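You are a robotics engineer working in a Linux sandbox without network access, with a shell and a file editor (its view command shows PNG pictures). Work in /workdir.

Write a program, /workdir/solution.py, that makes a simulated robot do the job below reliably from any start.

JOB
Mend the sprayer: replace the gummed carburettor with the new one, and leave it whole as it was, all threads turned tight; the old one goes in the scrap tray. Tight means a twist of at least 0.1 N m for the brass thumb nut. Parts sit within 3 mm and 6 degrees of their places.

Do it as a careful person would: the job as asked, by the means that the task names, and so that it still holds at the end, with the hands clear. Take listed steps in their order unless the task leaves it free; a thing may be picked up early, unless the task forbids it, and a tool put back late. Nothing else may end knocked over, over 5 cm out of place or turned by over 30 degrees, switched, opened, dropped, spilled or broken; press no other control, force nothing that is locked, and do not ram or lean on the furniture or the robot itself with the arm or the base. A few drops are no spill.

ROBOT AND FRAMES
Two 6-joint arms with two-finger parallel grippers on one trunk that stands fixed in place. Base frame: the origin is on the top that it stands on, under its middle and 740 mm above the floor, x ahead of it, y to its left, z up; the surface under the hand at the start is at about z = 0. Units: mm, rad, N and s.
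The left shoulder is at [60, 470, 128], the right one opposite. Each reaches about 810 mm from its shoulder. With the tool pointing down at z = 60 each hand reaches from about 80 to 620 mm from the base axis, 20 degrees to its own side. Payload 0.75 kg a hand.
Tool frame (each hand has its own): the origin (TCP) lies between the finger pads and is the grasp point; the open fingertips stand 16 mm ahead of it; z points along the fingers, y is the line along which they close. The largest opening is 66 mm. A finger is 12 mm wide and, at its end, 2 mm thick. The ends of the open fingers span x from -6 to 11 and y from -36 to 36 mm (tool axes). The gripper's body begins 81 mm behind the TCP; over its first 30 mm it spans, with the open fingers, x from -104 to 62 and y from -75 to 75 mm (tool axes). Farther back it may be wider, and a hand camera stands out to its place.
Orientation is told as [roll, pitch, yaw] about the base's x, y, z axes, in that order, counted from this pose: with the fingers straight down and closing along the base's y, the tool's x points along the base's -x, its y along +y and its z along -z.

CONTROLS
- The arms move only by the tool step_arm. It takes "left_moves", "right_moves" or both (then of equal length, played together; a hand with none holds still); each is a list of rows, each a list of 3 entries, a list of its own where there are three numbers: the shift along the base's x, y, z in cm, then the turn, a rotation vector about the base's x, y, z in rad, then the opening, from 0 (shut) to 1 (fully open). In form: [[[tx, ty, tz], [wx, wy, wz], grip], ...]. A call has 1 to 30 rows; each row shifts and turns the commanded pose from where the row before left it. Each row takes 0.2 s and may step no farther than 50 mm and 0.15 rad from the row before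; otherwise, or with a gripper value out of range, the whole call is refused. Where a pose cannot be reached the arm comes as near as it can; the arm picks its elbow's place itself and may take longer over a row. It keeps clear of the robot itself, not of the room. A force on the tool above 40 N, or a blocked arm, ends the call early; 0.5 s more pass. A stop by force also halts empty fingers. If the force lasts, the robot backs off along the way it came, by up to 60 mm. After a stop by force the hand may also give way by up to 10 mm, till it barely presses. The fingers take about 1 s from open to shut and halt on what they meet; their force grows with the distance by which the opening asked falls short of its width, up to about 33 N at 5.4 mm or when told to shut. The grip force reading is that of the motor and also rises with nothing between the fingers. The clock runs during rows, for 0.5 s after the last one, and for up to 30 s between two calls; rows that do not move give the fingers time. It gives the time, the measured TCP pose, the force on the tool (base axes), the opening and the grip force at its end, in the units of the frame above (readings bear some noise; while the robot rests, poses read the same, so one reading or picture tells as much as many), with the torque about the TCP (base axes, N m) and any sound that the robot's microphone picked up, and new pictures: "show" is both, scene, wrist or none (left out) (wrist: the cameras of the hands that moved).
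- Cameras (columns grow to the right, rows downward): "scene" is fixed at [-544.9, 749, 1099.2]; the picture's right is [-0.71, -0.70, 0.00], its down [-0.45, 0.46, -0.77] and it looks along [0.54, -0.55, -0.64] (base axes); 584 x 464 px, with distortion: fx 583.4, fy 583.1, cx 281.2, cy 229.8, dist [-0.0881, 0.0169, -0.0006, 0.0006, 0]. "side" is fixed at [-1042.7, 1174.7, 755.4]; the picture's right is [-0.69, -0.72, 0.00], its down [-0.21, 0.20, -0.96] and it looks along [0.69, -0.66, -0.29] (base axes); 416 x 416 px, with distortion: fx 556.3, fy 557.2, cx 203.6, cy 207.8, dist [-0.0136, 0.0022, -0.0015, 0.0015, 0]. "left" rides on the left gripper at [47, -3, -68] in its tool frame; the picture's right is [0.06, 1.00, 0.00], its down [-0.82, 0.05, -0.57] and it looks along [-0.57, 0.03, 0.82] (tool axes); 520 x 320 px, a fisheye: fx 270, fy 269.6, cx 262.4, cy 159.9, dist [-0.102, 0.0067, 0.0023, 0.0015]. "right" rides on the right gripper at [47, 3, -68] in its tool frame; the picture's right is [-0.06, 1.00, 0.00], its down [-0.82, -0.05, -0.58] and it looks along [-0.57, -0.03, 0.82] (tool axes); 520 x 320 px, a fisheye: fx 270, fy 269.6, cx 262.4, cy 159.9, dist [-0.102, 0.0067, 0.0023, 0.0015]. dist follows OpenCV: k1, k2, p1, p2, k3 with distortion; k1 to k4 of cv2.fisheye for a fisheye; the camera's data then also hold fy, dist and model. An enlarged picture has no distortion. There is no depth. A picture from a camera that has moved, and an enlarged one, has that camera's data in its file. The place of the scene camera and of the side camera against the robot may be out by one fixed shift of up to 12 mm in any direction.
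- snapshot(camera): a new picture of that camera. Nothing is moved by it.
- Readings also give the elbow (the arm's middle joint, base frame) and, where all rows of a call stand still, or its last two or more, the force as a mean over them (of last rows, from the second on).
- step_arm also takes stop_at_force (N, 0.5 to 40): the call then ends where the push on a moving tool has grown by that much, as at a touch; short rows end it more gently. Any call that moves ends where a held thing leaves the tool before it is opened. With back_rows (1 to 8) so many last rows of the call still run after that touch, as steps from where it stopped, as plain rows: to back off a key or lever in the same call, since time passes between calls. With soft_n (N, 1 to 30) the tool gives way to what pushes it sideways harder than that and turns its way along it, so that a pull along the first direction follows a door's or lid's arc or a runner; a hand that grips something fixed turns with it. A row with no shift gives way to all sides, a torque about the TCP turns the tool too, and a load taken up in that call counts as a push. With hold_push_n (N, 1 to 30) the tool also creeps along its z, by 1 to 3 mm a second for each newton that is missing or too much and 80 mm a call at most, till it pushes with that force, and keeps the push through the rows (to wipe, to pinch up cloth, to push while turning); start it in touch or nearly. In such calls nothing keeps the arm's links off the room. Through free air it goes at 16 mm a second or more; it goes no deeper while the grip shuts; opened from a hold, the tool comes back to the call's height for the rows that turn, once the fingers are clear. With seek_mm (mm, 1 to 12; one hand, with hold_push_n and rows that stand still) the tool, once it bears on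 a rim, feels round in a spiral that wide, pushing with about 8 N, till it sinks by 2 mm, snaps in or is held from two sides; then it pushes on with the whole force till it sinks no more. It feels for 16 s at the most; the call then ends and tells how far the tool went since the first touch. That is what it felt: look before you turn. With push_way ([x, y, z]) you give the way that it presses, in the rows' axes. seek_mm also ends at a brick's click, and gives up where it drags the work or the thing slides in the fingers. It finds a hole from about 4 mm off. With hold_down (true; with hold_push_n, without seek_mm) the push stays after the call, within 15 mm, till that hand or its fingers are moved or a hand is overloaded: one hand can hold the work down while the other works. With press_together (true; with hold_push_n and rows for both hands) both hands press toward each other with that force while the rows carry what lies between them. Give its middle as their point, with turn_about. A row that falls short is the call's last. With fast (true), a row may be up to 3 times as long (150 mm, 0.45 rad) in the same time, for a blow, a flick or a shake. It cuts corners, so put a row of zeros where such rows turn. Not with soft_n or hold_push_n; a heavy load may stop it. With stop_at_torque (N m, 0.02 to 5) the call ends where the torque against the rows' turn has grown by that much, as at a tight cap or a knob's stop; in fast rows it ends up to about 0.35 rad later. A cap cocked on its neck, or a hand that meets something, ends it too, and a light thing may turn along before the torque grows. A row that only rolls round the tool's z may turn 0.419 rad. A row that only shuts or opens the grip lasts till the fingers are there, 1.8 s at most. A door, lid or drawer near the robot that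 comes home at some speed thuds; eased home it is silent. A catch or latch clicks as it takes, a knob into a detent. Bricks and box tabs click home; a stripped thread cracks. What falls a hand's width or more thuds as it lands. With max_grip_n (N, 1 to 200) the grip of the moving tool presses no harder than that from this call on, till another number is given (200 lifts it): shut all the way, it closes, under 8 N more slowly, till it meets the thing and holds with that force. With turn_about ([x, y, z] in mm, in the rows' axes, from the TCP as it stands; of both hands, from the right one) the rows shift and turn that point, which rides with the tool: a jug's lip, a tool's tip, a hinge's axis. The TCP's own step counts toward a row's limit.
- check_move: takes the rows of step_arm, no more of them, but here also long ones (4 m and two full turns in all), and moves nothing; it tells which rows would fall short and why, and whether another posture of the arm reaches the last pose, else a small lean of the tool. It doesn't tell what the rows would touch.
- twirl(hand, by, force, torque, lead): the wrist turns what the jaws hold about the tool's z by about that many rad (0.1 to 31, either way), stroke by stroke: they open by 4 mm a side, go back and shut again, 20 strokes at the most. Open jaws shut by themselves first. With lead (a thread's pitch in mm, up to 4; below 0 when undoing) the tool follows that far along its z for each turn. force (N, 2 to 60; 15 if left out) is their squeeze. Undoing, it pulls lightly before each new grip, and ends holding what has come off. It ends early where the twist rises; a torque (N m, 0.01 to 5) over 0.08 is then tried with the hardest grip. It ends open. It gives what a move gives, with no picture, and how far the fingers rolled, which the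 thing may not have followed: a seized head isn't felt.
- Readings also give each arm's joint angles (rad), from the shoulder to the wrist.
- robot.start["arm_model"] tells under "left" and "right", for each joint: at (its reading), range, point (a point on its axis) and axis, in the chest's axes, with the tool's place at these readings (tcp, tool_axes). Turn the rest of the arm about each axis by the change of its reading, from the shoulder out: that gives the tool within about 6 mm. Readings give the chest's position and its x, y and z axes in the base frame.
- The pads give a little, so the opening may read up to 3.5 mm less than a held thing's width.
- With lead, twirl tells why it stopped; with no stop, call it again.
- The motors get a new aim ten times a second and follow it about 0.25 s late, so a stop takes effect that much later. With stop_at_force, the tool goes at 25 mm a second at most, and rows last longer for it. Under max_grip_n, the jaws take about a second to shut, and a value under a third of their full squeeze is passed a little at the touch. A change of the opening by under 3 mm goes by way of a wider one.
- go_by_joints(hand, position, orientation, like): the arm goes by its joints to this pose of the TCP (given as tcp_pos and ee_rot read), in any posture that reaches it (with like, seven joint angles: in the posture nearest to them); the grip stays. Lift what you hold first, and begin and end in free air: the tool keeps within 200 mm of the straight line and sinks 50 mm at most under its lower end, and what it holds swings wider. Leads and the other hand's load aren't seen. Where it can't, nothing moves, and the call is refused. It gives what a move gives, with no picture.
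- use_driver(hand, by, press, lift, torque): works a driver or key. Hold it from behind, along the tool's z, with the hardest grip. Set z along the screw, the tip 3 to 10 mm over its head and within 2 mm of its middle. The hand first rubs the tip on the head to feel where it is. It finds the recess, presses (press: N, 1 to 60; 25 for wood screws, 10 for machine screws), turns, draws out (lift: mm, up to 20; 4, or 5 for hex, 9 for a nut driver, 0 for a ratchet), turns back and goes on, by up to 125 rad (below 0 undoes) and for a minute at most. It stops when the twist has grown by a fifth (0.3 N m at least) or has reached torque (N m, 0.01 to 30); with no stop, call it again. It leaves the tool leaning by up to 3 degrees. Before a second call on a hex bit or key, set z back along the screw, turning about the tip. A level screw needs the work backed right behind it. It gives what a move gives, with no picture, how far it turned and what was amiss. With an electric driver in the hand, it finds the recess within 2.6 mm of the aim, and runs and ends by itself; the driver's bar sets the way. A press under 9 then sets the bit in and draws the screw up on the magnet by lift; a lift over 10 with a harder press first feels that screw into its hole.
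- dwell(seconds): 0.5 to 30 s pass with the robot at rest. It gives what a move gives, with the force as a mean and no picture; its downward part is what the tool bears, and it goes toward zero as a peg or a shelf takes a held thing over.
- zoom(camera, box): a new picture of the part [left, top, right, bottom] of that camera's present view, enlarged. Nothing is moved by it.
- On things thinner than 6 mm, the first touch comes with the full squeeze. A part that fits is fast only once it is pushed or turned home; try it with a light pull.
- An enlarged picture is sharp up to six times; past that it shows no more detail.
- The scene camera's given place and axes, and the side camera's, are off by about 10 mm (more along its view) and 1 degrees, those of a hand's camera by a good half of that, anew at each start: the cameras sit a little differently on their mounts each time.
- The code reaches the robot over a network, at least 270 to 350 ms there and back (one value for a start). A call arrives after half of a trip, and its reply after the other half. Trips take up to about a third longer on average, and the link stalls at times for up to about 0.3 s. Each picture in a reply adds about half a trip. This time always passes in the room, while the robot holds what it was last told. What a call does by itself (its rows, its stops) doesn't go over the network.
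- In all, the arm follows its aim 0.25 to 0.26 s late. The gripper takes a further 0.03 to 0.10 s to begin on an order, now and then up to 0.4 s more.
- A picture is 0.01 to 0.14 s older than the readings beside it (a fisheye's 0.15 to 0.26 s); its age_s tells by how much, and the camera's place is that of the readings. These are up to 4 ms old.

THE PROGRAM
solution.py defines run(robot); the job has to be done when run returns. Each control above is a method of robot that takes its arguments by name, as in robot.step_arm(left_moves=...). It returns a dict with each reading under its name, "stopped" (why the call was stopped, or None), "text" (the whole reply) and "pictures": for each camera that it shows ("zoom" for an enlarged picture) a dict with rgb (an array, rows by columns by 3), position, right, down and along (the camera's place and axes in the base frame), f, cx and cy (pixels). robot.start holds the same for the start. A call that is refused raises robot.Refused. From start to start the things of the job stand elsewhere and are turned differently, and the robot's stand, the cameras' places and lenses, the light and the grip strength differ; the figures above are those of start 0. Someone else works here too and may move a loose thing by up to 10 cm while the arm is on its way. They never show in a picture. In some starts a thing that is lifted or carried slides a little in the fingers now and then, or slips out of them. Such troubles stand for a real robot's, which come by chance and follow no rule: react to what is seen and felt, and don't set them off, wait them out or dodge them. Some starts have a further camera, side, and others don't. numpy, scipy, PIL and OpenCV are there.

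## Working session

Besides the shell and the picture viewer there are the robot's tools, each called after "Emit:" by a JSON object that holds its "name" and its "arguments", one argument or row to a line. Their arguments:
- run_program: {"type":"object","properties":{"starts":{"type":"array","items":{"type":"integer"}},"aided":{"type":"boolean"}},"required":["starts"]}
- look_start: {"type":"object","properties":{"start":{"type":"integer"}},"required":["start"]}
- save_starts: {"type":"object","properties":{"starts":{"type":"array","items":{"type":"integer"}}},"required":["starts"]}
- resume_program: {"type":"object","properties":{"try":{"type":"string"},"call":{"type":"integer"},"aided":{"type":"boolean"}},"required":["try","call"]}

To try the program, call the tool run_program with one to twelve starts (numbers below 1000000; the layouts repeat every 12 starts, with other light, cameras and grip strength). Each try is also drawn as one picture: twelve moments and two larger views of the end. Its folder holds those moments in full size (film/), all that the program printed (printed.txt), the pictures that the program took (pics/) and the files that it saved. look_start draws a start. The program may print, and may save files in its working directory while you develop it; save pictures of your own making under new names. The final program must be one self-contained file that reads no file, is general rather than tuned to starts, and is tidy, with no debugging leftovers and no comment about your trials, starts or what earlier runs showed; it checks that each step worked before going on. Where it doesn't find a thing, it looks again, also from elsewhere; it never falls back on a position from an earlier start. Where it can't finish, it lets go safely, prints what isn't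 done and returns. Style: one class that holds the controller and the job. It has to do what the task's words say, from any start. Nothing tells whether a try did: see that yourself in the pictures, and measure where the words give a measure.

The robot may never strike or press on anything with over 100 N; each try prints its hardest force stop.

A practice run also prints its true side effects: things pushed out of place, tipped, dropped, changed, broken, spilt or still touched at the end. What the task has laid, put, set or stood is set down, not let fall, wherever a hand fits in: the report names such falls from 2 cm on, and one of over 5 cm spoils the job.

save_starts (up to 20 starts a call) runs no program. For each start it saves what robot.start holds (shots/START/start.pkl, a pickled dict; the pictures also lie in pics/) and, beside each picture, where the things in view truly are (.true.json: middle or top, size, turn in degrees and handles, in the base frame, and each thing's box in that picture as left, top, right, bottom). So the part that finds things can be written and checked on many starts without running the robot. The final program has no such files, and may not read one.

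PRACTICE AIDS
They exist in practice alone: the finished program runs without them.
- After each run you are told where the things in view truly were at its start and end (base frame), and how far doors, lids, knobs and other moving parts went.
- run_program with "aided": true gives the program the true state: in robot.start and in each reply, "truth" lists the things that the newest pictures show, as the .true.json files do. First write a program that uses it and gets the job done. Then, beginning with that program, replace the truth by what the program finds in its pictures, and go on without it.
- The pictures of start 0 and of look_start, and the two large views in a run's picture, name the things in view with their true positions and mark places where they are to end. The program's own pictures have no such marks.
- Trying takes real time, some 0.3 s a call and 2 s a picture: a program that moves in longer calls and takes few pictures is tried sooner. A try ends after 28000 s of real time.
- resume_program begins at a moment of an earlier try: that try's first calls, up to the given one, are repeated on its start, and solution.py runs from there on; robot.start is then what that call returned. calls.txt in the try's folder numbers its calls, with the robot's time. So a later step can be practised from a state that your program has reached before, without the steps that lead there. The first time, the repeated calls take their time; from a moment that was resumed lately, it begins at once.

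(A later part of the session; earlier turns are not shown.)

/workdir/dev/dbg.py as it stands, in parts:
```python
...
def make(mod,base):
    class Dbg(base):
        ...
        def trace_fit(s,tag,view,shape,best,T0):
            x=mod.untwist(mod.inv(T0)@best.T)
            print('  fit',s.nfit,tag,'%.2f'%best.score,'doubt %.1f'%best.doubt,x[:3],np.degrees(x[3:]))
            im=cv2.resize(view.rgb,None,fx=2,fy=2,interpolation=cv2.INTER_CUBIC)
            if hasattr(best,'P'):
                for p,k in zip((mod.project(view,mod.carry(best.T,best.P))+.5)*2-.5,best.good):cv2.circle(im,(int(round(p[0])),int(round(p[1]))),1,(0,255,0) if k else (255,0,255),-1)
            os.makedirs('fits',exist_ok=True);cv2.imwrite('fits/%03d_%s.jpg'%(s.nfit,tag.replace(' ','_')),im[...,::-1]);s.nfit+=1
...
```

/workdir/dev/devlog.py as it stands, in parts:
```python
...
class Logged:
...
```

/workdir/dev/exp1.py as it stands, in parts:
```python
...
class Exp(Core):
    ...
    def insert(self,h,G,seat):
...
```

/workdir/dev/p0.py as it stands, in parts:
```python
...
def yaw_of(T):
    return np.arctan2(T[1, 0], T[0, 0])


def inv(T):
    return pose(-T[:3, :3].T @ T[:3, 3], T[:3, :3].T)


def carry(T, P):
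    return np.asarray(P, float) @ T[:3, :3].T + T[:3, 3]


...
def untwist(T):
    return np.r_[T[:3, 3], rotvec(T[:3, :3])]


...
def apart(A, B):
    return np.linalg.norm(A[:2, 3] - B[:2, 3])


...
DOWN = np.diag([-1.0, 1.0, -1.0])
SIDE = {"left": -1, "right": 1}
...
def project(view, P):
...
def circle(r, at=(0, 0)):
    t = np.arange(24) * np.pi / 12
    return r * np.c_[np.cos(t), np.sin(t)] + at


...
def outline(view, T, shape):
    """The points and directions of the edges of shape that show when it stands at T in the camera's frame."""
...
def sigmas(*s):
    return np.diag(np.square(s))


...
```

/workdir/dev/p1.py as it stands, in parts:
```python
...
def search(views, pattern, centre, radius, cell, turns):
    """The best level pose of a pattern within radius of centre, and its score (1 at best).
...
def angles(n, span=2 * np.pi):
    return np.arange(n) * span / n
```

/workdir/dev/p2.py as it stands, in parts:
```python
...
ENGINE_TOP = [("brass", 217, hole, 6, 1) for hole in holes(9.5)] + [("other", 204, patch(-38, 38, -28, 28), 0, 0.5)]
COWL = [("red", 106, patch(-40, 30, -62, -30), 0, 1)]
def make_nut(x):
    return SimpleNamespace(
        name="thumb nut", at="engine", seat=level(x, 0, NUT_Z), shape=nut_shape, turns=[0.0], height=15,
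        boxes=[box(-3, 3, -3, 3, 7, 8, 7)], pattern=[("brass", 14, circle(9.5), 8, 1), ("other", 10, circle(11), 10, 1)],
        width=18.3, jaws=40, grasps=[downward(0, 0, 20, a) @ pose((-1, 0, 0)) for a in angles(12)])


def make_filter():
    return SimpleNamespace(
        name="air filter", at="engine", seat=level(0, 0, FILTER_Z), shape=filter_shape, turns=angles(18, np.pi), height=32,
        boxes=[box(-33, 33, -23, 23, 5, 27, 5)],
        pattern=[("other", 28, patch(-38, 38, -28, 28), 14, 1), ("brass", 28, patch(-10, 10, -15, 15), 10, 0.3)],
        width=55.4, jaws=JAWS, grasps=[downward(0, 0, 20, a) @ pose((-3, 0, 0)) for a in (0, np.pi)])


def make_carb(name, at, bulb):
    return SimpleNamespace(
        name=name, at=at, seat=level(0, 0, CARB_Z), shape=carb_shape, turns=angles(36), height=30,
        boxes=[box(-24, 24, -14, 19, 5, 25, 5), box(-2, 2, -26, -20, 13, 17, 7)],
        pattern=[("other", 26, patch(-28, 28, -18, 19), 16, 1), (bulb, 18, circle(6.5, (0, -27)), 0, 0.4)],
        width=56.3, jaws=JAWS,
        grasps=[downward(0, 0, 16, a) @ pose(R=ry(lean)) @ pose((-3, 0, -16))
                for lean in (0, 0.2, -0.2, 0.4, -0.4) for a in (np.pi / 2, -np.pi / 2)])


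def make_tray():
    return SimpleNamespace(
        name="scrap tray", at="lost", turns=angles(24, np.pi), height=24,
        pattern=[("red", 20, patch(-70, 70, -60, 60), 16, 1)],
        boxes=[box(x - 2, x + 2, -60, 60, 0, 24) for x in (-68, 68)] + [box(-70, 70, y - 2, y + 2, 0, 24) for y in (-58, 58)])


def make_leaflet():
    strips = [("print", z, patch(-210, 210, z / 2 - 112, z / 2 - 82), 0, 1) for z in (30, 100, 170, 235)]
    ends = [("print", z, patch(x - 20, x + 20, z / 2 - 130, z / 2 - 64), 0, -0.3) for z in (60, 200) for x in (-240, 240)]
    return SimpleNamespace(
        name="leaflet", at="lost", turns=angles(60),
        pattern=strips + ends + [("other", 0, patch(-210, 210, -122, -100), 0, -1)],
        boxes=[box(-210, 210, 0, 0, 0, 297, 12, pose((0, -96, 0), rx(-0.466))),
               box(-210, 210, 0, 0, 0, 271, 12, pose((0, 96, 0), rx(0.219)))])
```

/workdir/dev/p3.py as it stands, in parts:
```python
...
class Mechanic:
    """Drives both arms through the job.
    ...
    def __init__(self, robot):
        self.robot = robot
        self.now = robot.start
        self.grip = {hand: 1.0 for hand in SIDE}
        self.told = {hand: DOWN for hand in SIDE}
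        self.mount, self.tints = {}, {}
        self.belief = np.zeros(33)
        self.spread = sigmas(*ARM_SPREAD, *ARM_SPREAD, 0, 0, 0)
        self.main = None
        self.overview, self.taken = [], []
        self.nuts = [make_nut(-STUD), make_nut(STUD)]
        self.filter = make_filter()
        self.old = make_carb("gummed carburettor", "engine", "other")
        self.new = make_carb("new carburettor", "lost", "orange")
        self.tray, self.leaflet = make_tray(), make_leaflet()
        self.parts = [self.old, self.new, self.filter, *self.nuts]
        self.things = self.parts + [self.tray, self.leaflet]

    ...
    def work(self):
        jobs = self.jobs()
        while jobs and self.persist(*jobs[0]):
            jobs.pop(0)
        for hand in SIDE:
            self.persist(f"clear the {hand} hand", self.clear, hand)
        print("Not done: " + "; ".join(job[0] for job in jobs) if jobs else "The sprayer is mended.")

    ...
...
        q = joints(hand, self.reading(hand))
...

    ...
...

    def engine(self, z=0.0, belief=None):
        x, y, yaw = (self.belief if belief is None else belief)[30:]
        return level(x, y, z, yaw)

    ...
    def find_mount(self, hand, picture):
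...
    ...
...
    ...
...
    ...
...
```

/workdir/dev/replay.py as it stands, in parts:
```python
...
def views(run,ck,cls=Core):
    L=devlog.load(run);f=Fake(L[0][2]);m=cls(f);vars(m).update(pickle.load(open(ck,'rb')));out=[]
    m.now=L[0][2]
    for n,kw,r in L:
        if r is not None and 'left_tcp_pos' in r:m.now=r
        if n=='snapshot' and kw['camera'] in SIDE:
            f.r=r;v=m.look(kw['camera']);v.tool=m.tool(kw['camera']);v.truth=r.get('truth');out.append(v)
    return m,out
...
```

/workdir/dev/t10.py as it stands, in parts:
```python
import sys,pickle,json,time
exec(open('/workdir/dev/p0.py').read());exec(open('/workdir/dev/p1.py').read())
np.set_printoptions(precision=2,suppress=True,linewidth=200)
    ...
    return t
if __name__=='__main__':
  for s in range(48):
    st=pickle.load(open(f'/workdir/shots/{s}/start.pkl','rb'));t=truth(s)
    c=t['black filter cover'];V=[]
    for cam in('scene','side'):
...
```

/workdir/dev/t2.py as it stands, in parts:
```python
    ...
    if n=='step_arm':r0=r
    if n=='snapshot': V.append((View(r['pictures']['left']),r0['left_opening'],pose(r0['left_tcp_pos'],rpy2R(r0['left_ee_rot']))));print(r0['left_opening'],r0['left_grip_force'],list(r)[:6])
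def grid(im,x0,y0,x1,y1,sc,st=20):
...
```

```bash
            if not self.load(hand):
                self.play(hand, [min(max(self.opening(hand) + 14, 36), JAWS)], max_grip_n=200)
            here = self.tool(hand)
            self.rise(hand, 280 if apart(here, self.engine()) < 50 else 140)

    def clear(self, hand):
        part = self.load(hand)
        if part:
            self.set_down(part, self.free_spot(part))
        self.rest(hand)

    def park(self, part):
        if part.at == "lost":
            self.seek(part)
        if part.at == "engine":
            self.take_off(part)
        if part.at in SIDE:
            self.set_down(part, self.free_spot(part))

    def scrap(self, part):
        for _ in range(4):
            if self.tray.at == "lost":
                self.seek(self.tray)
            hand = self.better_hand(lambda h: self.tray_spot(h, part, inv(part.grasps[0]))[0], self.main)
            self.fetch(hand, part)
            if part.at == "tray":
                return
            spot = self.tray_spot(hand, part, part.T)[1]
            self.travel(hand, self.hover(hand, spot @ inv(part.T)))
            before = self.tray.T
            if self.find(self.tray, [self.look(hand)], before, 130) and apart(self.tray.T, before) < 15:
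                self.set_down(part, self.tray_spot(hand, part, part.T)[1])
                if part.at == "tray":
                    return
        raise RuntimeError("the scrap tray is not where it was")

    def slide_on(self, part):
        """Lowers a part with two holes over the studs till it rests on its seat."""
        hand = self.main
        self.fetch(hand, part)
        if part.at == "engine":
            return
        self.travel(hand, self.engine(250) @ inv(part.T))
        for shift in ((0, 0), (0, 0), (0, 1.5), (0, -1.5), (1.5, 0), (-1.5, 0)):
            self.check_hold(part)
            self.aim(hand, self.engine(STUD_TIP + 4) @ pose((*shift, 0)) @ inv(part.T), 0.6)
            if self.lower(part, STUD_TIP - 12, touch=False) < 6:
                break
            self.rise(hand, self.tool(hand)[2, 3] + 20)
        else:
            self.set_down(part, self.free_spot(part))
            raise RuntimeError(f"the {part.name} does not go over the studs")
        self.lower(part, part.seat[2, 3], 10)
        self.check_hold(part)
        if self.height(part) > part.seat[2, 3] + 4:
            raise RuntimeError(f"the {part.name} sticks on the studs")
        self.release(part, "engine")
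        self.rise(hand, 250)
        if not self.inspect(hand):
            part.at = "lost"
            raise RuntimeError(f"the {part.name} is not seen on its seat")

    def screw_on(self, nut):
        hand = self.main
        self.fetch(hand, nut)
        if nut.at == hand:
            self.start_thread(nut)
        self.run_down(nut)
        self.tighten(nut)
        self.rise(hand, 260)
        if not self.inspect(hand) or not self.sits(nut):
            raise RuntimeError("the nut is not down on the cover")

    # ------------------------------------------------------------ nuts

    def wound(self, T, way):
        """The tool's pose over the part at T with the wrist wound back for a stroke in (1) or out (-1)."""
        hand = self.main
        out = T[:2, 3] - shoulder(hand)[:2]
        return downward(*T[:3, 3], np.arctan2(out[1], out[0]) + way * STROKE / 2)

    def over_nut(self, nut, way, risen=0.0):
        return self.wound(raised(self.engine() @ nut.seat, 21 + risen), way) @ pose((-1, 0, 0))

    def roll(self, hand, angle):
        n = int(abs(angle) / 0.41) + 1
        return [(np.zeros(3), self.told[hand][:, 2] * angle / n)] * n

    def wind_back(self, way):
        """The rows that let go of the nut and wind the wrist back for the next stroke."""
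        hand = self.main
        return [28] + self.roll(hand, -way * STROKE / 2 - SIDE[hand] * joints(hand, self.reading(hand))[5])

    def comes_off(self):
        """Pulls lightly on the held nut; where it stays, the hand goes back."""
        hand = self.main
        z = self.tool(hand)[2, 3]
        for pull in (10, 4):
            self.play(hand, steps((0, 0, pull), pace=4))
        if self.tool(hand)[2, 3] > z + 4.5:
            return True
        self.play(hand, steps((0, 0, -14), pace=4))
        return False

    def unscrew(self, nut):
        hand = self.main
        for stroke in range(12):
            self.grasp(hand, nut)
            self.play(hand, self.roll(hand, -STROKE))
            if stroke >= 5 and self.comes_off():
                return
            self.play(hand, self.wind_back(-1))
            if stroke == 3:
                self.aim(hand, self.over_nut(nut, -1, 3.5), 0.8)
        raise RuntimeError("the nut does not come off")

    def start_thread(self, nut):
        hand = self.main
        stud = self.engine() @ nut.seat
        self.travel(hand, self.wound(raised(stud, 66), 1))
        for _ in range(3):
            self.check_hold(nut)
            if np.linalg.norm(nut.T[:2, 3] - [1, 0]) > 2.5 or -nut.T[2, 2] < np.cos(0.1):
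                break
            self.inspect(hand)
            stud = self.engine() @ nut.seat
            self.aim(hand, self.wound(raised(stud, STUD_TIP + 3 - NUT_Z), 1) @ pose(-nut.T[:3, 3]), 0.5)
            self.lower(nut, NUT_Z + THREAD, 6)
            self.play(hand, self.roll(hand, STROKE))
            if not self.comes_off():
                nut.at = "engine"
                return
            self.rise(hand, 260)
            self.play(hand, self.wind_back(1)[1:])
        self.set_down(nut, self.free_spot(nut))
        raise RuntimeError("the nut does not take the thread")

    def run_down(self, nut):
        """Turns the nut in with a light grip, which slips before the thread can be harmed."""
        hand = self.main
        if apart(self.tool(hand), self.engine() @ nut.seat) > 5 or self.tool(hand)[2, 3] > NUT_Z + 35:
            self.reach_for(nut, lambda: self.over_nut(nut, 1, 2))
        for stroke in range(12):
            self.play(hand, self.wind_back(1))
            if stroke == 2:
                self.aim(hand, self.over_nut(nut, 1), 0.8)
            self.grasp(hand, nut, 16)
            if self.play(hand, self.roll(hand, STROKE), stop_at_torque=0.11):
                return
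        raise RuntimeError("the nut does not seat")

    def tighten(self, nut):
        """Turns the seated nut on in small steps till the twist has grown by TIGHT over the wrist's own friction."""
        hand = self.main
        self.play(hand, self.wind_back(1) + self.roll(hand, 0.3))
        idle = self.now[hand + "_ft_torque"][2]
        self.grasp(hand, nut)
        for _ in range(60):
            self.play(hand, self.roll(hand, 0.04))
            if self.now[hand + "_ft_torque"][2] - idle > TIGHT:
                self.play(hand, [nut.jaws - 4])
                return
        raise RuntimeError("the nut does not get tight")

    # ------------------------------------------------------------ taking and putting

    def load(self, hand):
        return next((part for part in self.parts if part.at == hand), None)

    def height(self, part):
        return (self.tool(part.at) @ part.T)[2, 3]

    def lose(self, part):
        T = self.tool(part.at) @ part.T
        part.at, part.T = "lost", level(*T[:2, 3], 0, yaw_of(T))

    def better_hand(self, room, liked):
        if room(liked) >= min(0.6 * ROOM, room(OTHER[liked])):
            return liked
        return OTHER[liked]

    def fetch(self, hand, part):
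        """Gets the part into that hand, by way of the other one where it lies out of reach.

        A lost part that turns up where it is meant to go is left there.
        """
        for _ in range(10):
            if part.at == "lost":
                self.seek(part)
            if part.at in (hand, "tray" if part is self.old else "engine"):
                return
            if part.at in SIDE:
                self.set_down(part, self.free_spot(part, hand))
            elif part.at == "engine":
                self.take_off(part)
            else:
                self.pick_up(self.better_hand(lambda h: self.best_grasp(h, part, part.T)[0], hand), part)
        raise RuntimeError(f"the {part.name} cannot be got hold of")

    def grasp(self, hand, part, force=200):
        self.play(hand, [0], max_grip_n=force)
        if abs(self.opening(hand) - part.width) > 3:
            raise RuntimeError(f"the fingers close to {self.opening(hand):.0f} mm, not on the {part.name}")

    def release(self, part, at):
        hand = part.at
        T = self.tool(hand) @ part.T
        part.at, part.T = at, level(*T[:2, 3], 0, yaw_of(T))
        self.play(hand, [part.jaws])

    def check_hold(self, part):
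        """Measures how the part lies in the fingers: it can slide along them and turn about their closing line."""
        hand = part.at
        if abs(self.opening(hand) - part.width) > 5:
            raise RuntimeError(f"the {part.name} has left the fingers")
        view = self.look(hand, load=False)
        expected = inv(self.eye(hand)) @ part.T
        A = np.array([untwist(inv(part.T) @ twist(e) @ part.T) for e in np.eye(6) * 1e-4]).T / 1e-4
        spread = A @ sigmas(2.5, 0.8, 2.5, 0.015, 0.05, 0.02) @ A.T
        shape = part.shape()
        best = max((fit(view, T, shape, expected, spread) for T in [expected] + slide(view, expected, shape, 24)),
                   key=lambda f: f.score - 0.004 * f.doubt)
        if best.score > 0.45:
            part.T = self.eye(hand) @ best.T

    def reach_for(self, part, goal):
        """Brings the open fingers round a part on the engine; goal() is the tool's pose by the newest belief."""
        hand = self.main
        self.grip[hand] = part.jaws / JAWS
        self.travel(hand, raised(goal(), 262 - goal()[2, 3]))
        if not self.inspect(hand):
            raise RuntimeError("the engine's top does not look as expected")
        self.close_in(hand, part, goal())

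    def close_in(self, hand, part, goal):
        self.go(hand, raised(goal, part.height + 8))
        self.aim(hand, raised(goal, part.height - 2), 0.8)
        for _ in range(3):
            left = self.tool(hand)[2, 3] - goal[2, 3]
            if left < 1.5:
                return
            self.play(hand, steps((0, 0, -left), pace=3), stop_at_force=12)
        if self.tool(hand)[2, 3] - goal[2, 3] > 3:
            raise RuntimeError(f"the fingers are held up over the {part.name}")

    def take_off(self, part):
        hand = self.main
        if part in self.nuts:
            self.reach_for(part, lambda: self.over_nut(part, -1))
            self.unscrew(part)
            part.T = pose((1, 0, 19), DOWN)
        else:
            here = heading(self.tool(hand))
            grasp = min(part.grasps[:2], key=lambda G: abs(wrap(heading(self.engine() @ G) - here)))
            self.reach_for(part, lambda: self.engine() @ part.seat @ grasp)
            self.grasp(hand, part)
            part.T = inv(self.tool(hand)) @ self.engine() @ part.seat
        part.at = hand
        self.play(hand, steps((0, 0, STUD_TIP + 12 - self.height(part)), pace=5))
        self.rise(hand, 246 + part.T[2, 3])
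        self.check_hold(part)

    def pick_up(self, hand, part):
        """Takes a part from the bench; where it lies elsewhere than thought, it only notes that."""
        room, grasp = self.best_grasp(hand, part, part.T)
        if room < 0:
            raise RuntimeError(f"there is no room for a hand at the {part.name}")
        self.grip[hand] = part.jaws / JAWS
        self.travel(hand, self.hover(hand, part.T @ grasp))
        before = part.T
        view = self.look(hand)
        if not (self.find(part, [view], before, 130) and self.measure(part, view)):
            part.at = "lost"
            return
        if apart(part.T, before) > 15 or abs(wrap(yaw_of(part.T) - yaw_of(before))) > 0.3:
            return
        self.go(hand, raised(part.T @ grasp, part.height + 14))
        if not self.measure(part, self.look(hand)):
            return self.rise(hand, HOVER + 30)
        self.close_in(hand, part, part.T @ grasp)
        self.grasp(hand, part)
        part.at, part.T = hand, inv(self.tool(hand)) @ part.T
        self.play(hand, steps((0, 0, 24), pace=8))
        self.rise(hand, HOVER)
        self.check_hold(part)

    def set_down(self, part, spot):
        hand = part.at
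        self.travel(hand, self.hover(hand, spot @ inv(part.T)))
        self.check_hold(part)
        self.go(hand, raised(spot, 42) @ inv(part.T))
        self.aim(hand, raised(spot, 36) @ inv(part.T), 2.5)
        if self.lower(part, spot[2, 3]) > 6:
            self.taken.append(spot)
            raise RuntimeError(f"something is in the way under the {part.name}")
        self.release(part, "bench")
        self.rise(hand, HOVER + 20)
        if part is self.old:
            self.note_scrapped(hand)

    def note_scrapped(self, hand):
        """Looks whether the old carburettor lies in the tray."""
        inside = carry(inv(self.tray.T), self.old.T[:3, 3])
        if abs(inside[0]) < 50 and abs(inside[1]) < 40:
            self.find(self.tray, [self.look(hand)], self.tray.T, 130)
            inside = carry(inv(self.tray.T), self.old.T[:3, 3])
            if self.tray.at == "bench" and abs(inside[0]) < 50 and abs(inside[1]) < 40:
                self.old.at = "tray"

    def lower(self, part, z, force=7, touch=True):
        """Lowers a held part to the height z, and on till it bears; tells how far above z it has stopped."""
        hand = part.at
        for _ in range(4):
            before = self.height(part)
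            if touch and before > z + 12:
                self.play(hand, steps((0, 0, z + 7 - before), pace=4), stop_at_force=12)
            if not touch or self.height(part) < z + 12:
                self.play(hand, steps((0, 0, z - self.height(part) - 14 * touch), pace=1.3), stop_at_force=force)
            if self.height(part) < z + 2 or self.height(part) > before - 1:
                break
        return self.height(part) - z

    # ------------------------------------------------------------ choosing grasps, spots and ways

    def obstacles(self, but=None):
        boxes = list(ROBOT)
        if self.main:
            top = 220 if any(nut.at == "engine" for nut in self.nuts) else STUD_TIP
            on = [b for part in self.parts if part.at == "engine" and part is not but for b in placed(part.seat, part.boxes)]
            boxes += placed(self.engine(), ENGINE + on + [box(-30, 30, -18, 18, 0, CARB_Z), box(-25, 25, -3, 3, 0, top)])
        return boxes + [b for thing in self.things if thing.at == "bench" and thing is not but for b in placed(thing.T, thing.boxes)]

    def reaches(self, hand, T):
        q = joints(hand, T)
        q = q - joint_error(q, self.errors(hand))
        return bool((q > LEAST).all() and (q < MOST).all() and q[2] > CRANK + 0.3)

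    def ceiling(self, hand, T, z):
        """T raised to the height z, or as near to it as the arm gets."""
        while z > T[2, 3] and not self.reaches(hand, raised(T, z - T[2, 3])):
            z -= 6
        return raised(T, max(z - T[2, 3], 0))

    def hover(self, hand, T):
        return self.ceiling(hand, T, T[2, 3] + HOVER)

    def room(self, hand, poses, boxes, opening, load=()):
        """The least gap between the boxes and the arm, with the boxes that it carries, at these poses of the tool."""
        if not all(self.reaches(hand, T) for T in poses):
            return -999.0
        held = np.concatenate([np.zeros((0, 3))] + [skin(b) for b in load])
        balls = [arm_balls(hand, T, opening, joints(hand, T)) for T in poses]
        P = np.concatenate([P for P, _ in balls] + [carry(T, held) for T in poses])
        radii = np.concatenate([r for _, r in balls] + [np.zeros(len(held) * len(poses))])
        return (distance(boxes, P) - radii).min()

    def shaft(self, hand, T, boxes, opening, load=()):
        return self.room(hand, [raised(T, dz) for dz in (0, 25, 50, 80)], boxes, opening, load)

    def best_grasp(self, hand, part, T):
        """The room that the best grasp of the part at T leaves, and that grasp."""
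        boxes, here = self.obstacles(part), joints(hand, self.reading(hand))[5]
        rated = []
        for G in part.grasps:
            room = min(self.shaft(hand, T @ G, boxes, part.jaws), ROOM)
            bother = 20 * np.arccos(-G[2, 2]) + 0.3 * abs(joints(hand, T @ G)[5] - here)
            rated.append((room - bother, room, G))
        return max(rated, key=lambda r: r[0])[1:]

    def tray_spot(self, hand, part, held):
        """The room at the best place in the tray for a part held like that, and that place."""
        boxes = self.obstacles(part)
        others = self.obstacles(self.tray) if part.at != "bench" else boxes
        rated = []
        for x, y in ((0, 0), (14, 0), (-14, 0), (0, 8), (0, -8)):
            for turn in angles(12):
                spot = self.tray.T @ level(x, y, 4, turn)
                tool = spot @ inv(held)
                room = min(self.shaft(hand, tool, boxes, JAWS, placed(held, part.boxes)), ROOM)
                bother = 0.2 * np.hypot(x, y) + 0.5 * abs(joints(hand, tool)[5] - joints(hand, self.reading(hand))[5])
                rated.append((room - bother, room, spot))
        return max(rated, key=lambda r: r[0])[1:]

    def free_spot(self, part, taker=None):
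        """A bare piece of the bench with room to put the held part down, and for the taker to pick it up."""
        hand = part.at
        boxes, held = self.obstacles(), placed(part.T, part.boxes)
        xy = ground(self.engine()[:2, 3], 330, 5)
        bare = np.float32(plan(self.overview, "other", xy, 0) < 0)
        size = int(max(np.linalg.norm(skin(b)[:, :2], axis=1).max() for b in part.boxes) / 5) + 2
        bare = cv2.blur(bare, (2 * size + 1,) * 2, borderType=cv2.BORDER_CONSTANT)
        xy, bare = xy[::3, ::3].reshape(-1, 2), bare[::3, ::3].ravel()
        cost = 0.6 * np.linalg.norm(xy - self.engine()[:2, 3], axis=1) + 600 * (1 - bare)
        for h in {hand, taker or hand}:
            reach = np.linalg.norm(xy - shoulder(h)[:2], axis=1)
            cost += abs(reach - np.clip(reach, 260, 400)) + 1e4 * ((reach > 580) | (reach < 180))
        near = [(thing.T, 115 if thing is self.tray else 70) for thing in self.things[:-1] if thing.at == "bench"]
        for T, least in near + [(T, 70) for T in self.taken]:
            gap = np.linalg.norm(xy - T[:2, 3], axis=1) - least
            cost += np.maximum(50 - gap, 0) * 2 + 1e4 * (gap < 0)
        cost += 1e4 * (bare < 0.6)
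        here = joints(hand, self.reading(hand))[5]
        best = (0.0, None)
        for i in np.argsort(cost)[:min((cost < 1e4).sum(), 120)]:
            spots = [level(*xy[i], 0, turn) for turn in angles(12)]
            for spot in sorted(spots, key=lambda S: abs(joints(hand, S @ inv(part.T))[5] - here)):
                room = self.shaft(hand, spot @ inv(part.T), boxes, part.jaws, held)
                if taker and room > best[0]:
                    room = min(room, self.best_grasp(taker, part, spot)[0])
                if room > best[0]:
                    best = (room, spot)
                if room >= (ROOM if taker else 1.6 * ROOM):
                    return spot
        if best[1] is None:
            raise RuntimeError(f"there is no free place for the {part.name}")
        return best[1]

    def way(self, hand, start, goal, cruise, turn, bow):
        """Tool poses that go up to the cruising height, across in an arc that bows sideways, and down to the goal."""
        leans = [rotvec(rz(-heading(T)) @ T[:3, :3] @ DOWN) for T in (start, goal)]
        d = goal[:3, 3] - start[:3, 3]
        aside = bow * unit(np.array([-d[1], d[0], 0]))
        poses = [start]
        for s in np.linspace(0, 1, int(max((np.linalg.norm(d) + 2 * abs(bow)) / 27, abs(turn) / 0.135)) + 2):
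            lean = Rotation.from_rotvec(leans[0] * (1 - s) + leans[1] * s).as_matrix()
            T = pose(start[:3, 3] + s * d + np.sin(np.pi * s) * aside, rz(heading(start) + s * turn) @ lean @ DOWN)
            poses.append(self.ceiling(hand, raised(T, min(start[2, 3], goal[2, 3]) - T[2, 3]), max(T[2, 3], cruise)))
        return poses + [goal]

    def travel(self, hand, goal):
        """Takes the hand to the goal by the lowest way that leaves room, with the other hand out of the way."""
        self.rest(OTHER[hand]) if apart(self.tool(OTHER[hand]), self.home(OTHER[hand])) > 40 else None
        self.follow(hand, goal)

    def follow(self, hand, goal):
        start, part = self.tool(hand), self.load(hand)
        boxes, held = self.obstacles(), placed(part.T, part.boxes) if part else ()
        opening = max(self.opening(hand), self.grip[hand] * JAWS)
        need = min(1.3 * ROOM, *(abs(self.room(hand, [T], boxes, opening, held)) for T in (start, goal))) - 2
        a, b = joints(hand, start), joints(hand, goal)
        turn = SIDE[hand] * (b[0] - a[0] - b[5] + a[5])
        turn += wrap(heading(goal) - heading(start) - turn)
        best = (-999.0, None)
        for bow in (0, 60, -60, 130, -130):
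            for cruise in (0, 150, 210, 280, 330):
                poses = self.way(hand, start, goal, cruise, turn, bow)
                room = self.room(hand, poses[2:-1], boxes, opening, held)
                best = max(best, (room, poses), key=lambda r: r[0])
                if room >= need:
                    break
            if best[0] >= need:
                break
        if best[0] < min(need, 3):
            raise RuntimeError("there is no free way for the hand")
        read = [self.as_read(hand, T) for T in best[1]]
        self.play(hand, [step for A, B in zip(read, read[1:]) if np.linalg.norm(A - B) > 1e-3
                         for step in steps(*between(A, B), pace=32)])

    @staticmethod
    def home(hand):
        return downward(300, -470 * SIDE[hand], 325)

    def rest(self, hand):
        self.follow(hand, self.home(hand))

    # ------------------------------------------------------------ moving

    def play(self, hand, moves, **options):
        """Plays shifts and turns, or, for a plain number, sets the jaws; tells whether an asked-for stop ended it."""
        for i in range(0, len(moves), 30):
            rows, told = [], self.told[hand]
            for move in moves[i:i + 30]:
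                if np.isscalar(move):
                    self.grip[hand], move = move / JAWS, np.zeros((2, 3))
                rows.append([(move[0] / 10).tolist(), move[1].tolist(), float(self.grip[hand])])
                told = Rotation.from_rotvec(move[1]).as_matrix() @ told
            self.now = self.robot.step_arm(**{hand + "_moves": rows}, **options)
            stopped = self.now["stopped"]
            felt = bool(stopped) and "stop_at_force" in options and "changed by" in stopped
            self.told[hand] = told if felt or not stopped else self.reading(hand)[:3, :3]
            if felt or (stopped and "stop_at_torque" in options and "torque" in stopped):
                return True
            if stopped:
                raise RuntimeError(stopped)
        return False

    def gap(self, hand, T):
        return between(self.reading(hand), self.as_read(hand, T))

    def go(self, hand, T):
        self.play(hand, steps(*self.gap(hand, T), pace=18))

    def rise(self, hand, z):
        here = self.tool(hand)
        lift = self.ceiling(hand, here, z)[2, 3] - here[2, 3]
        if lift > 3:
            self.play(hand, steps((0, 0, lift)))

    def aim(self, hand, T, within):
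        """Brings the tool to T from above, so that the joints' friction is the same as on the way down that follows."""
        up = np.array([0, 0, 10.0])
        for k in range(8):
            d, w = self.gap(hand, T)
            if k and np.linalg.norm(d[:2]) < within + 0.05 * k and abs(d[2]) < 3 and np.linalg.norm(w) < 0.015 * (1 + within):
                return
            gain = 1.0 if k < 2 else 0.8
            self.play(hand, steps(gain * d + up, gain * w, 12) + steps(-up, pace=2.5))

    # ------------------------------------------------------------ where the hands are

    def reading(self, hand):
        e = self.now[hand + "_ee_rot"]
        return pose(self.now[hand + "_tcp_pos"], rz(e[2]) @ ry(e[1]) @ rx(e[0]) @ DOWN)

    def opening(self, hand):
        return self.now[hand + "_opening"]

    def errors(self, hand, belief=None):
        belief = self.belief if belief is None else belief
        return belief[:15] if hand == "left" else belief[15:30]

    def tool(self, hand):
        q = joints(hand, self.reading(hand))
        return forward(hand, q + joint_error(q, self.errors(hand)))

    def as_read(self, hand, T):
        true = q = joints(hand, T)
        for _ in range(3):
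            q = true - joint_error(q, self.errors(hand))
        return forward(hand, q)

    def eye(self, hand, belief=None):
        return twist(self.errors(hand, belief)[9:]) @ self.mount[hand]

    def camera(self, view, belief=None):
        q = view.joints + joint_error(view.joints, self.errors(view.hand, belief))
        return forward(view.hand, q) @ self.eye(view.hand, belief)

    def engine(self, z=0.0, belief=None):
        x, y, yaw = (self.belief if belief is None else belief)[30:]
        return level(x, y, z, yaw)

    # ------------------------------------------------------------ seeing

    def find_mount(self, hand, picture):
        """Finds where the hand's camera sits from how it sees the fingers; tells how well they match."""
        view = make_view(picture)
        given = inv(self.reading(hand)) @ view.pose
        shape = finger_shape(self.opening(hand))
        P, D = shape[0].lines[::2, :3], shape[0].lines[::2, 3:]
        _, n = edge_pixels(view, inv(given), P, D)
        s = np.arange(-15, 15.1, 1.5)
        shifts = np.stack(np.meshgrid(s, s, s), -1).reshape(-1, 3)
        grey = cv2.GaussianBlur(view.tone[..., 2], (0, 0), 1.3)
        uv = project(view, carry(inv(given), P - shifts[:, None]))
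        score = np.tanh(abs(sample(grey, uv + 2.5 * n) - sample(grey, uv - 2.5 * n)) * 1.5).mean(1)
        fits = []
        for _ in range(4):
            shift = shifts[score.argmax()]
            score[np.linalg.norm(shifts - shift, axis=1) < 3] = 0
            T = inv(pose(shift) @ given)
            fits.append(fit(view, T, shape, T, sigmas(5, 5, 5, 0.02, 0.02, 0.02)))
        best = max(fits, key=lambda f: f.score)
        self.mount[hand] = inv(best.T)
        return best.score

    def paint(self, camera, view):
        """Gives the view its colours; the bench has the commonest tint between the two arms' feet."""
        uv, seen = lookup(view, ground((120, 0), 400, 8)[:, 32:68], 0)
        tints = sample(view.tone, uv)[seen]
        counts = np.histogram2d(tints[:, 0], tints[:, 1], 120, [[-1.2, 1.2]] * 2)[0]
        self.tints[camera] = self.tints.get(camera, 0) + cv2.GaussianBlur(counts, (0, 0), 1.5)
        view.colours = colours(view, np.array(divmod(self.tints[camera].argmax(), 120)) * 0.02 - 1.19)
        return view

    def look(self, hand, load=True):
        """A new picture of that hand's camera, blind where the fingers and their load are."""
        view = make_view(self.robot.snapshot(camera=hand)["pictures"][hand])
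        view.hand, view.joints = hand, joints(hand, self.reading(hand))
        view.pose = self.camera(view)
        view.blind = finger_mask(view, self.eye(hand), self.opening(hand))
        part = self.load(hand)
        if part and load:
            view.blind |= covered(view, placed(self.tool(hand) @ part.T, part.boxes))
        return self.paint(hand, view)

    def unmasked(self, views, but=None):
        """The views by the newest belief, blind where they show a known thing other than that one."""
        views = [SimpleNamespace(**{**vars(view), "pose": self.camera(view)}) for view in views]
        for view in views:
            view.blind = view.blind | covered(view, self.obstacles(but))
        return views

    def find(self, thing, views, near, radius):
        """Looks for a thing on the bench by its colours."""
        cell = 8 if thing is self.leaflet else 4 if thing is self.tray else 2.5
        T, score = search(self.unmasked(views, thing), thing.pattern, near[:2, 3], radius, cell, thing.turns)
        if score < 0.3:
            thing.at, thing.T = "lost", near
            return False
        if thing is self.filter and abs(wrap(yaw_of(T) - yaw_of(near))) > np.pi / 2:
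            T = T @ level(0, 0, 0, np.pi)
        thing.at, thing.T = "bench", T
        return True

    def locate(self, view, shape, where, fixed, least=0.55):
        """Finds shape near where(belief), learns the arm's errors from it and returns its pose, or None.

        Of a thing that is not fixed, only its height and that it lies level tell about the arm.
        """
        def expected(belief):
            return inv(self.camera(view, belief)) @ where(belief)

        T0 = expected(self.belief)
        J = np.array([untwist(inv(T0) @ expected(self.belief + e)) for e in np.eye(33) * 1e-5]).T / 1e-5
        spread = J @ self.spread @ J.T + sigmas(0.4, 0.4, 0.6, 0.006, 0.006, 0.006)
        prior = spread if fixed else spread + sigmas(4, 4, 0, 0, 0, 0.12)
        depth = np.linalg.norm(T0[:3, 3])
        reach = np.clip(2.5 * np.sqrt(prior[0, 0] + prior[1, 1]) * view.f[0] / depth, 8, 40)
        turn, near = np.sqrt(prior[5, 5]), np.sqrt(prior[2, 2]) / depth
        turns = np.linspace(-2, 2, 2 * min(int(turn / 0.04), 4) + 1) * turn if turn > 0.04 else [0]
        scales = 1 + np.array([-1, 0, 1]) * near if near > 0.03 else [1]
        starts = [T0] + slide(view, T0, shape, int(reach), turns, scales)[:3]
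        best = max((fit(view, T, shape, T0, prior) for T in starts), key=lambda f: f.score - 0.004 * f.doubt)
        if best.score < least:
            return None
        if not fixed:
            spread = spread + sigmas(100, 100, 0, 0, 0, 3)
        weight = np.linalg.inv(spread + np.linalg.inv(best.information + np.eye(6) * 1e-6))
        self.belief = self.belief + self.spread @ J.T @ np.linalg.solve(spread, untwist(inv(T0) @ best.T))
        self.spread = self.spread - self.spread @ J.T @ weight @ J @ self.spread
        return self.camera(view) @ best.T

    def measure(self, part, view):
        """Finds the exact place of a part that lies on the bench."""
        T = self.locate(view, part.shape(), lambda _: part.T, False)
        if T is not None:
            part.T = level(*T[:2, 3], 0, yaw_of(T) if len(part.turns) > 1 else 0)
        return T is not None

    def inspect(self, hand, view=None):
        """Checks that the engine's top holds the parts that it should, and notes again where it is."""
        on = [part for part in self.parts if part.at == "engine"]
        flat = [part for part in on if part not in self.nuts][-1:]
        top = flat[0].seat[2, 3] + flat[0].height if flat else CARB_Z
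        shape = [] if flat else flange_shape(0)
        for part in flat + [nut for nut in self.nuts if nut in on]:
            shape += part.shape(part.seat[2, 3] - top, part.seat[0, 3])
        shape += stud_shape(0, STUD_TIP - top)
        self.spread[30:, 30:] += sigmas(0.3, 0.3, 0.003)
        return self.locate(view or self.look(hand), shape, lambda belief: self.engine(top, belief), True) is not None

    def sits(self, part):
        """Whether the part is seen within 2 mm of its seat."""
        view = self.look(self.main)
        expected = inv(view.pose) @ self.engine() @ part.seat
        best = fit(view, expected, part.shape(), expected, sigmas(0.7, 0.7, 2, 0.01, 0.01, 0.01))
        return best.score > 0.5 and abs((inv(expected) @ best.T)[2, 3]) < 2

    def look_around(self, hand, place):
        """Six pictures in a circle, from over a place."""
        views = []
        out = place[:2, 3] - shoulder(hand)[:2]
        turns = np.linspace(-2.6, 2.6, 6) * (1 if joints(hand, self.reading(hand))[5] * SIDE[hand] > 0 else -1)
        self.travel(hand, downward(*place[:3, 3], np.arctan2(out[1], out[0]) + turns[0]))
        views.append(self.look(hand))
        for turn in np.diff(turns):
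            self.play(hand, self.roll(hand, -turn))
            views.append(self.look(hand))
        return views

    def lookout(self, hand, T, short=0.0):
        """A pose high over T, or as near to that as the hand gets at this height."""
        out = T[:2, 3] - shoulder(hand)[:2]
        xy = shoulder(hand)[:2] + unit(out) * np.clip(np.linalg.norm(out) - short, 220, 435)
        return downward(*xy, 315, np.arctan2(out[1], out[0]))

    def find_engine(self, hand, guess):
        self.travel(hand, self.lookout(hand, guess, 50))
        view = self.look(hand)
        T, score = search([view], ENGINE_TOP, guess[:2, 3], 130, 2.5, angles(24, np.pi))
        if score < 0.35:
            return False
        if self.main is None:
            self.belief[30:] = *T[:2, 3], yaw_of(T)
            self.spread[30:, 30:] = sigmas(25, 25, 0.15)
        return self.inspect(hand, view)

    def guesses(self):
        """Places where the engine may stand: by the fixed cameras, then by the hands' own."""
        middle = np.array([200.0, 0.0])
        views = [self.paint(camera, make_view(picture))
                 for camera, picture in self.robot.start["pictures"].items() if camera not in SIDE]
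        found = [search([view], ENGINE_FAR, middle, 400, 6, angles(24)) for view in views]
        yield from (T for T, _ in sorted(found, key=lambda f: -f[1]))
        for hand in SIDE:
            for view in self.look_around(hand, self.lookout(hand, level(*middle, 0))):
                T, score = search([view], ENGINE_TOP, middle, 300, 2.5, angles(24, np.pi))
                if score > 0.35:
                    yield T

    def survey(self):
        """Finds the engine with both hands' cameras, then looks round the bench from above it."""
        if self.main is None:
            for hand in SIDE:
                self.find_mount(hand, self.robot.start["pictures"][hand])
            for guess in self.guesses():
                if self.find_engine("left" if guess[1, 3] < 0 else "right", guess):
                    break
            else:
                raise RuntimeError("the engine is not found")
            self.main = "left" if self.engine()[1, 3] > 0 else "right"
        if not self.find_engine(self.main, self.engine()):
            raise RuntimeError("the engine is not seen again")
        views = self.look_around(self.main, self.lookout(self.main, self.engine()))
        for view in views:
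            self.inspect(self.main, view)
        for view in views:
            view.pose = self.camera(view)
        self.belief[32] = yaw_of(search(views, COWL, self.engine()[:2, 3], 6, 3, self.belief[32] + angles(2))[0])
        for thing in (self.leaflet, self.tray, self.new):
            self.find(thing, views, self.engine(), 450)
        self.overview = self.unmasked(views)
        for thing in (self.tray, self.new):
            if thing.at == "lost":
                self.seek(thing)

    def seek(self, thing):
        """Looks for a lost thing: on its seat, round its last place, then all over the bench."""
        if thing in self.parts and apart(thing.T, self.engine()) < 50 and thing is not self.new or False:
            pass
        nearer = min(SIDE, key=lambda h: np.linalg.norm(thing.T[:2, 3] - shoulder(h)[:2]))
        for hand, place, radius in ((nearer, thing.T, 200), (self.main, self.engine(), 450), (OTHER[self.main], self.engine(), 450)):
            if self.find(thing, self.look_around(hand, self.lookout(hand, place)), thing.T, radius):
                return
        raise RuntimeError(f"the {thing.name} is not found")


def run(robot):
    Mechanic(robot).work()
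E
sed -i 's|"brass": np.minimum(ramp(-blue, 0.25, 0.55), ramp(red + blue, 0.4, 0.1)),|"brass": np.minimum(ramp(-blue, 0.25, 0.55), ramp(red + blue, 0.4, 0.1)),\n            "orange": np.minimum(ramp(red, 0.1, 0.35), ramp(-blue, 0.15, 0.45)),|' dev/p1.py
cat dev/p0.py dev/p1.py dev/p2.py dev/p3.py > prog.py && python3 -c "import prog" && wc -l prog.py; grep -h "stopped in\|left the tool" -r runs/*/printed.txt | sed -E 's/.*(stopped in[^|]*)\|.*/\1/' | sed -E 's/[0-9.]+/N/g' | sort | uniq -c
```

```text
1380 prog.py
      4 stopped in row N (right hand): the arm was blocked (hand on something outside); the commanded pose is now the measured one 
      6 stopped in row N (right hand): the force on the tool changed by as much as was asked; the commanded pose now lies on the row's line, as far along as the tool got 
     15 stopped in row N (right hand): the force on the tool passed its limit at N N (the readings are from after the stop); the commanded pose is now the measured one 
      1 stopped in row N (right hand): the held thing left the tool; the commanded pose is now the measured one 
      1 stopped in row N (right hand): the torque grew by the amount asked; the commanded pose is now the measured one 
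```

```bash
cd /workdir && wc -l dev/p?.py && python3 - <<'E'
s=open('prog.py').read()
s=s.replace('name="thumb nut", at','name="thumb nut", kind="nut", at').replace('name="air filter", at','name="air filter", kind="filter", at').replace('name=name, at=at','name=name, kind="carb", at=at').replace('name="scrap tray", at','name="scrap tray", kind="tray", at').replace('name="leaflet", at','name="leaflet", kind="leaflet", at')
s=s.replace('if part in self.nuts:','if part.kind == "nut":')
s=s.replace('flat = [part for part in on if part not in self.nuts][-1:]','flat = [part for part in on if part.kind != "nut"][-1:]')
s=s.replace('for part in flat + [nut for nut in self.nuts if nut in on]:','for part in flat + [part for part in on if part.kind == "nut"]:')
s=s.replace('''        if thing in self.parts and apart(thing.T, self.engine()) < 50 and thing is not self.new or False:
            pass
''','')
open('prog.py','w').write(s)
E
rm dev/p0.py dev/p1.py dev/p2.py dev/p3.py dev/t10.py
cat > dev/dbg2.py <<'E'
import pickle,os,sys,time,numpy as np,cv2
sys.path.insert(0,'/workdir');sys.path.insert(0,'/workdir/dev')
import prog
from prog import *
from devlog import Logged
np.set_printoptions(precision=1,suppress=True,linewidth=220)
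def ang(T):return np.degrees(Rotation.from_matrix(T[:3,:3]@DOWN).as_euler('xyz'))
def xyy(T):return np.r_[T[:3,3],np.degrees(yaw_of(T))]
class Log:
    f=None;n=0;dir='fits';fits=[]
def log(*a):
    print(*a,file=Log.f or sys.stdout,flush=True)
_fit=prog.fit
def fit_(view,T,shape,prior,spread,*a):
    r=_fit(view,T,shape,prior,spread,*a);Log.fits.append((view,shape,prior,r));return r
prog.fit=fit_
_search=prog.search
def search_(views,pattern,centre,radius,cell,turns):
    t=time.time();T,s=_search(views,pattern,centre,radius,cell,turns);log('    search',len(views),pattern[0][0],'%.2f'%s,xyy(T),'%.1fs'%(time.time()-t));return T,s
prog.search=search_
def draw(tag):
    if not Log.fits:return
    view,shape,prior,b=max(Log.fits,key=lambda f:f[3].score-.004*f[3].doubt);Log.fits=[]
    x=untwist(inv(prior)@b.T)
    log('    fit',Log.n,tag,'%.2f'%b.score,'doubt %.1f'%b.doubt,x[:3],np.degrees(x[3:]))
    if Log.dir:
        im=cv2.resize(view.rgb,None,fx=2,fy=2,interpolation=cv2.INTER_CUBIC)
        P,_=outline(view,b.T,shape)
        for p in (project(view,carry(b.T,P))+.5)*2-.5:cv2.circle(im,(int(round(p[0])),int(round(p[1]))),1,(0,255,0),-1)
        os.makedirs(Log.dir,exist_ok=True);cv2.imwrite('%s/%03d_%s.jpg'%(Log.dir,Log.n,tag.replace(' ','_')),im[...,::-1])
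    Log.n+=1
class Dbg(Mechanic):
    first=0;last=99
    def play(s,h,moves,**o):
        f=sys._getframe(1).f_code.co_name
        if f in('go','rise'):f=sys._getframe(2).f_code.co_name+'.'+f
        try:return Mechanic.play(s,h,moves,**o)
        finally:
            r=s.now;T=s.tool(h)
            log('%3d t=%.0f %s %s n=%d'%(s.robot.calls,r['t'],h[0],f,len(moves)),T[:3,3],ang(T),'F',np.array(r[h+'_force']),'Mz',r[h+'_ft_torque'][2],'o',r[h+'_opening'],'g',r[h+'_grip_force'],(r['stopped'] or '')[11:75],*[l for l in r['text'].split('\n') if not l.startswith(('left','right','chest','t:','stopped'))])
    def jobs(s):return Mechanic.jobs(s)[s.first:s.last]
    def persist(s,what,*a):
        names=[j[0] for j in Mechanic.jobs(s)]
        if what in names and hasattr(s.robot,'_r'):
            pickle.dump({k:v for k,v in vars(s).items() if k not in('robot','first','last')},open('ck%d.pkl'%names.index(what),'wb'))
        log('==',what,'calls',s.robot.calls,'t=%.0f'%s.now['t'],'real %.0f'%(time.time()-s.t0))
        return Mechanic.persist(s,what,*a)
    def recover(s):
        log('RECOVER',[(p.name,p.at) for p in s.things]);Mechanic.recover(s)
for name in('locate','check_hold','sits','find_mount'):
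    def wrapm(name):
        def f(s,*a,**k):
            Log.fits=[];tag=name if name!='locate' else sys._getframe(1).f_code.co_name
            try:return getattr(Mechanic,name)(s,*a,**k)
            finally:
                draw(tag)
                if name=='check_hold':log('      held',a[0].T[:3,3],ang(a[0].T))
        return f
    setattr(Dbg,name,wrapm(name))
def main(robot,ck=None,first=0,last=99,cls=Dbg,calls=0):
    Log.f=open('trace.txt','w');Log.n=0
    m=cls(Logged(robot));m.first,m.last=first,last;m.robot.calls=calls
    if ck:
        vars(m).update(pickle.load(open(ck,'rb')))
        if 't' in robot.start:m.now=robot.start
    m.t0=time.time()
    m.work();log('END real %.0f'%(time.time()-m.t0))
    return m
E
cat > dev/t11.py <<'E'
import sys
sys.path.insert(0,'/workdir/dev')
from dbg2 import *
import devlog
Log.dir='/tmp/fits'
class Fake:
    calls=0
    def __init__(s,start):s.start=start
    def snapshot(s,camera):return s.r
def load(s):
    L=devlog.load(f'/workdir/runs/018_start{s}');f=Fake(L[0][2]);m=Dbg(f);t={}
    for h in SIDE:m.find_mount(h,f.start['pictures'][h])
    views=[]
    for n,kw,r in L:
        if 'left_tcp_pos' in r:m.now=r
        for x in r.get('truth',[]):
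            if 'centre' in x or x['name'] not in t:t[x['name']]=x
        if n=='snapshot':f.r=r;h=kw['camera'];views.append(m.look(h))
    c=t['black filter cover']['centre']
    T,sc=prog.search(views[:1],ENGINE_TOP,np.array(c[:2]),130,2.5,angles(24,np.pi))
    m.belief[30:]=*T[:2,3],yaw_of(T);m.spread[30:,30:]=sigmas(25,25,.15);m.main=h
    for v in views:m.inspect(h,v)
    for v in views:v.pose=m.camera(v)
    m.belief[32]=yaw_of(prog.search(views,COWL,m.engine()[:2,3],6,3,m.belief[32]+angles(2))[0])
    return m,views,t
if __name__=='__main__':
  for s in map(int,sys.argv[1:]):
    print('start',s);m,views,t=load(s)
    print('  engine',xyy(m.engine()))
    for th,n in((m.leaflet,'carburettor leaflet'),(m.tray,'scrap tray'),(m.new,'new carburettor')):
        m.find(th,views,m.engine(),450);x=t.get(n);print('      true',x and (x.get('centre',x.get('top')),x['yaw']))
E
python3 dev/t11.py 12 18 2>&1 | cut -c1-150
```

```text
  353 dev/p0.py
   74 dev/p1.py
  142 dev/p2.py
  811 dev/p3.py
 1380 total
start 12
    fit 0 find_mount 0.97 doubt 0.3 [ 0.3 -0.2 -0. ] [ 0.2  0.6 -0.2]
    fit 1 find_mount 0.99 doubt 0.1 [ 0.4 -0.   0.3] [-0.1  0.2  0.3]
    search 1 brass 0.70 [145.   75.    0.   82.5] 0.4s
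    fit 2 inspect 0.90 doubt 5.0 [0.7 2.8 2.1] [ 3.8 -0.8  5. ]
    fit 3 inspect 0.87 doubt 1.3 [ 0.8 -0.1 -0.1] [-0.  -0.1 -0.5]
    fit 4 inspect 0.89 doubt 0.9 [ 0.5 -0.1 -0. ] [ 0.3 -0.1 -0.2]
    fit 5 inspect 0.83 doubt 0.7 [-0.3  0.4  0.1] [ 0.  -0.1 -0.2]
    fit 6 inspect 0.82 doubt 0.3 [-0.2  0.1  0.2] [ 0.1 -0.1 -0.1]
    fit 7 inspect 0.85 doubt 1.4 [ 0.1 -0.4  0.6] [ 0.2  0.  -0. ]
    search 6 red -0.23 [155.8  65.2   0.  -92.4] 0.0s
  engine [158.8  65.2   0.  -92.4]
    search 6 print 0.58 [430.8  49.2   0.  -78. ] 4.9s
      true ([435.0, 63.0, 133.0], -80.0)
    search 6 red 0.88 [  34.8 -194.8    0.   120. ] 0.7s
      true ([37.0, -207.0, 12.0], 124.0)
    search 6 other 0.64 [186.3 -82.3   0.  -20. ] 2.4s
      true ([179.0, -92.0, 15.0], -15.0)
start 18
    fit 8 find_mount 0.98 doubt 1.1 [-0.5 -0.9  3.8] [ 0.6  0.  -0.6]
    fit 9 find_mount 0.98 doubt 0.3 [0.1 0.1 0.7] [-0.2  0.1 -0.5]
    search 1 brass 0.81 [155.   42.5   0.   90. ] 0.5s
    fit 10 inspect 0.93 doubt 1.5 [ 1.9  0.9 -3.3] [ 1.8 -1.9 -0.9]
    fit 11 inspect 0.85 doubt 0.8 [-0.4  0.5  0.4] [ 0.3  0.2 -0.3]
    fit 12 inspect 0.89 doubt 0.8 [ 0.6 -0.1  0.3] [-0.2  0.2  0. ]
    fit 13 inspect 0.87 doubt 0.4 [0.2 0.2 0.3] [0.1 0.1 0.2]
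    fit 14 inspect 0.89 doubt 0.7 [-0.1 -0.  -0.2] [-0.4  0.1  0. ]
    fit 15 inspect 0.86 doubt 0.8 [-0.4 -0.  -0.3] [-0.3  0.  -0. ]
    search 6 red -0.21 [165.6  38.9   0.   89.5] 0.0s
  engine [162.6  38.9   0.   89.5]
    search 6 print 0.46 [-157.4   94.9    0.    90. ] 4.5s
      true ([-185.0, 101.0, 133.0], 91.0)
    search 6 red 0.87 [242.6 282.9   0.   75. ] 0.7s
      true ([230.0, 286.0, 12.0], 75.0)
    search 6 other 0.45 [315.1 -26.1   0.  -10. ] 2.2s
      true ([302.0, -26.0, 15.0], -3.0)
```

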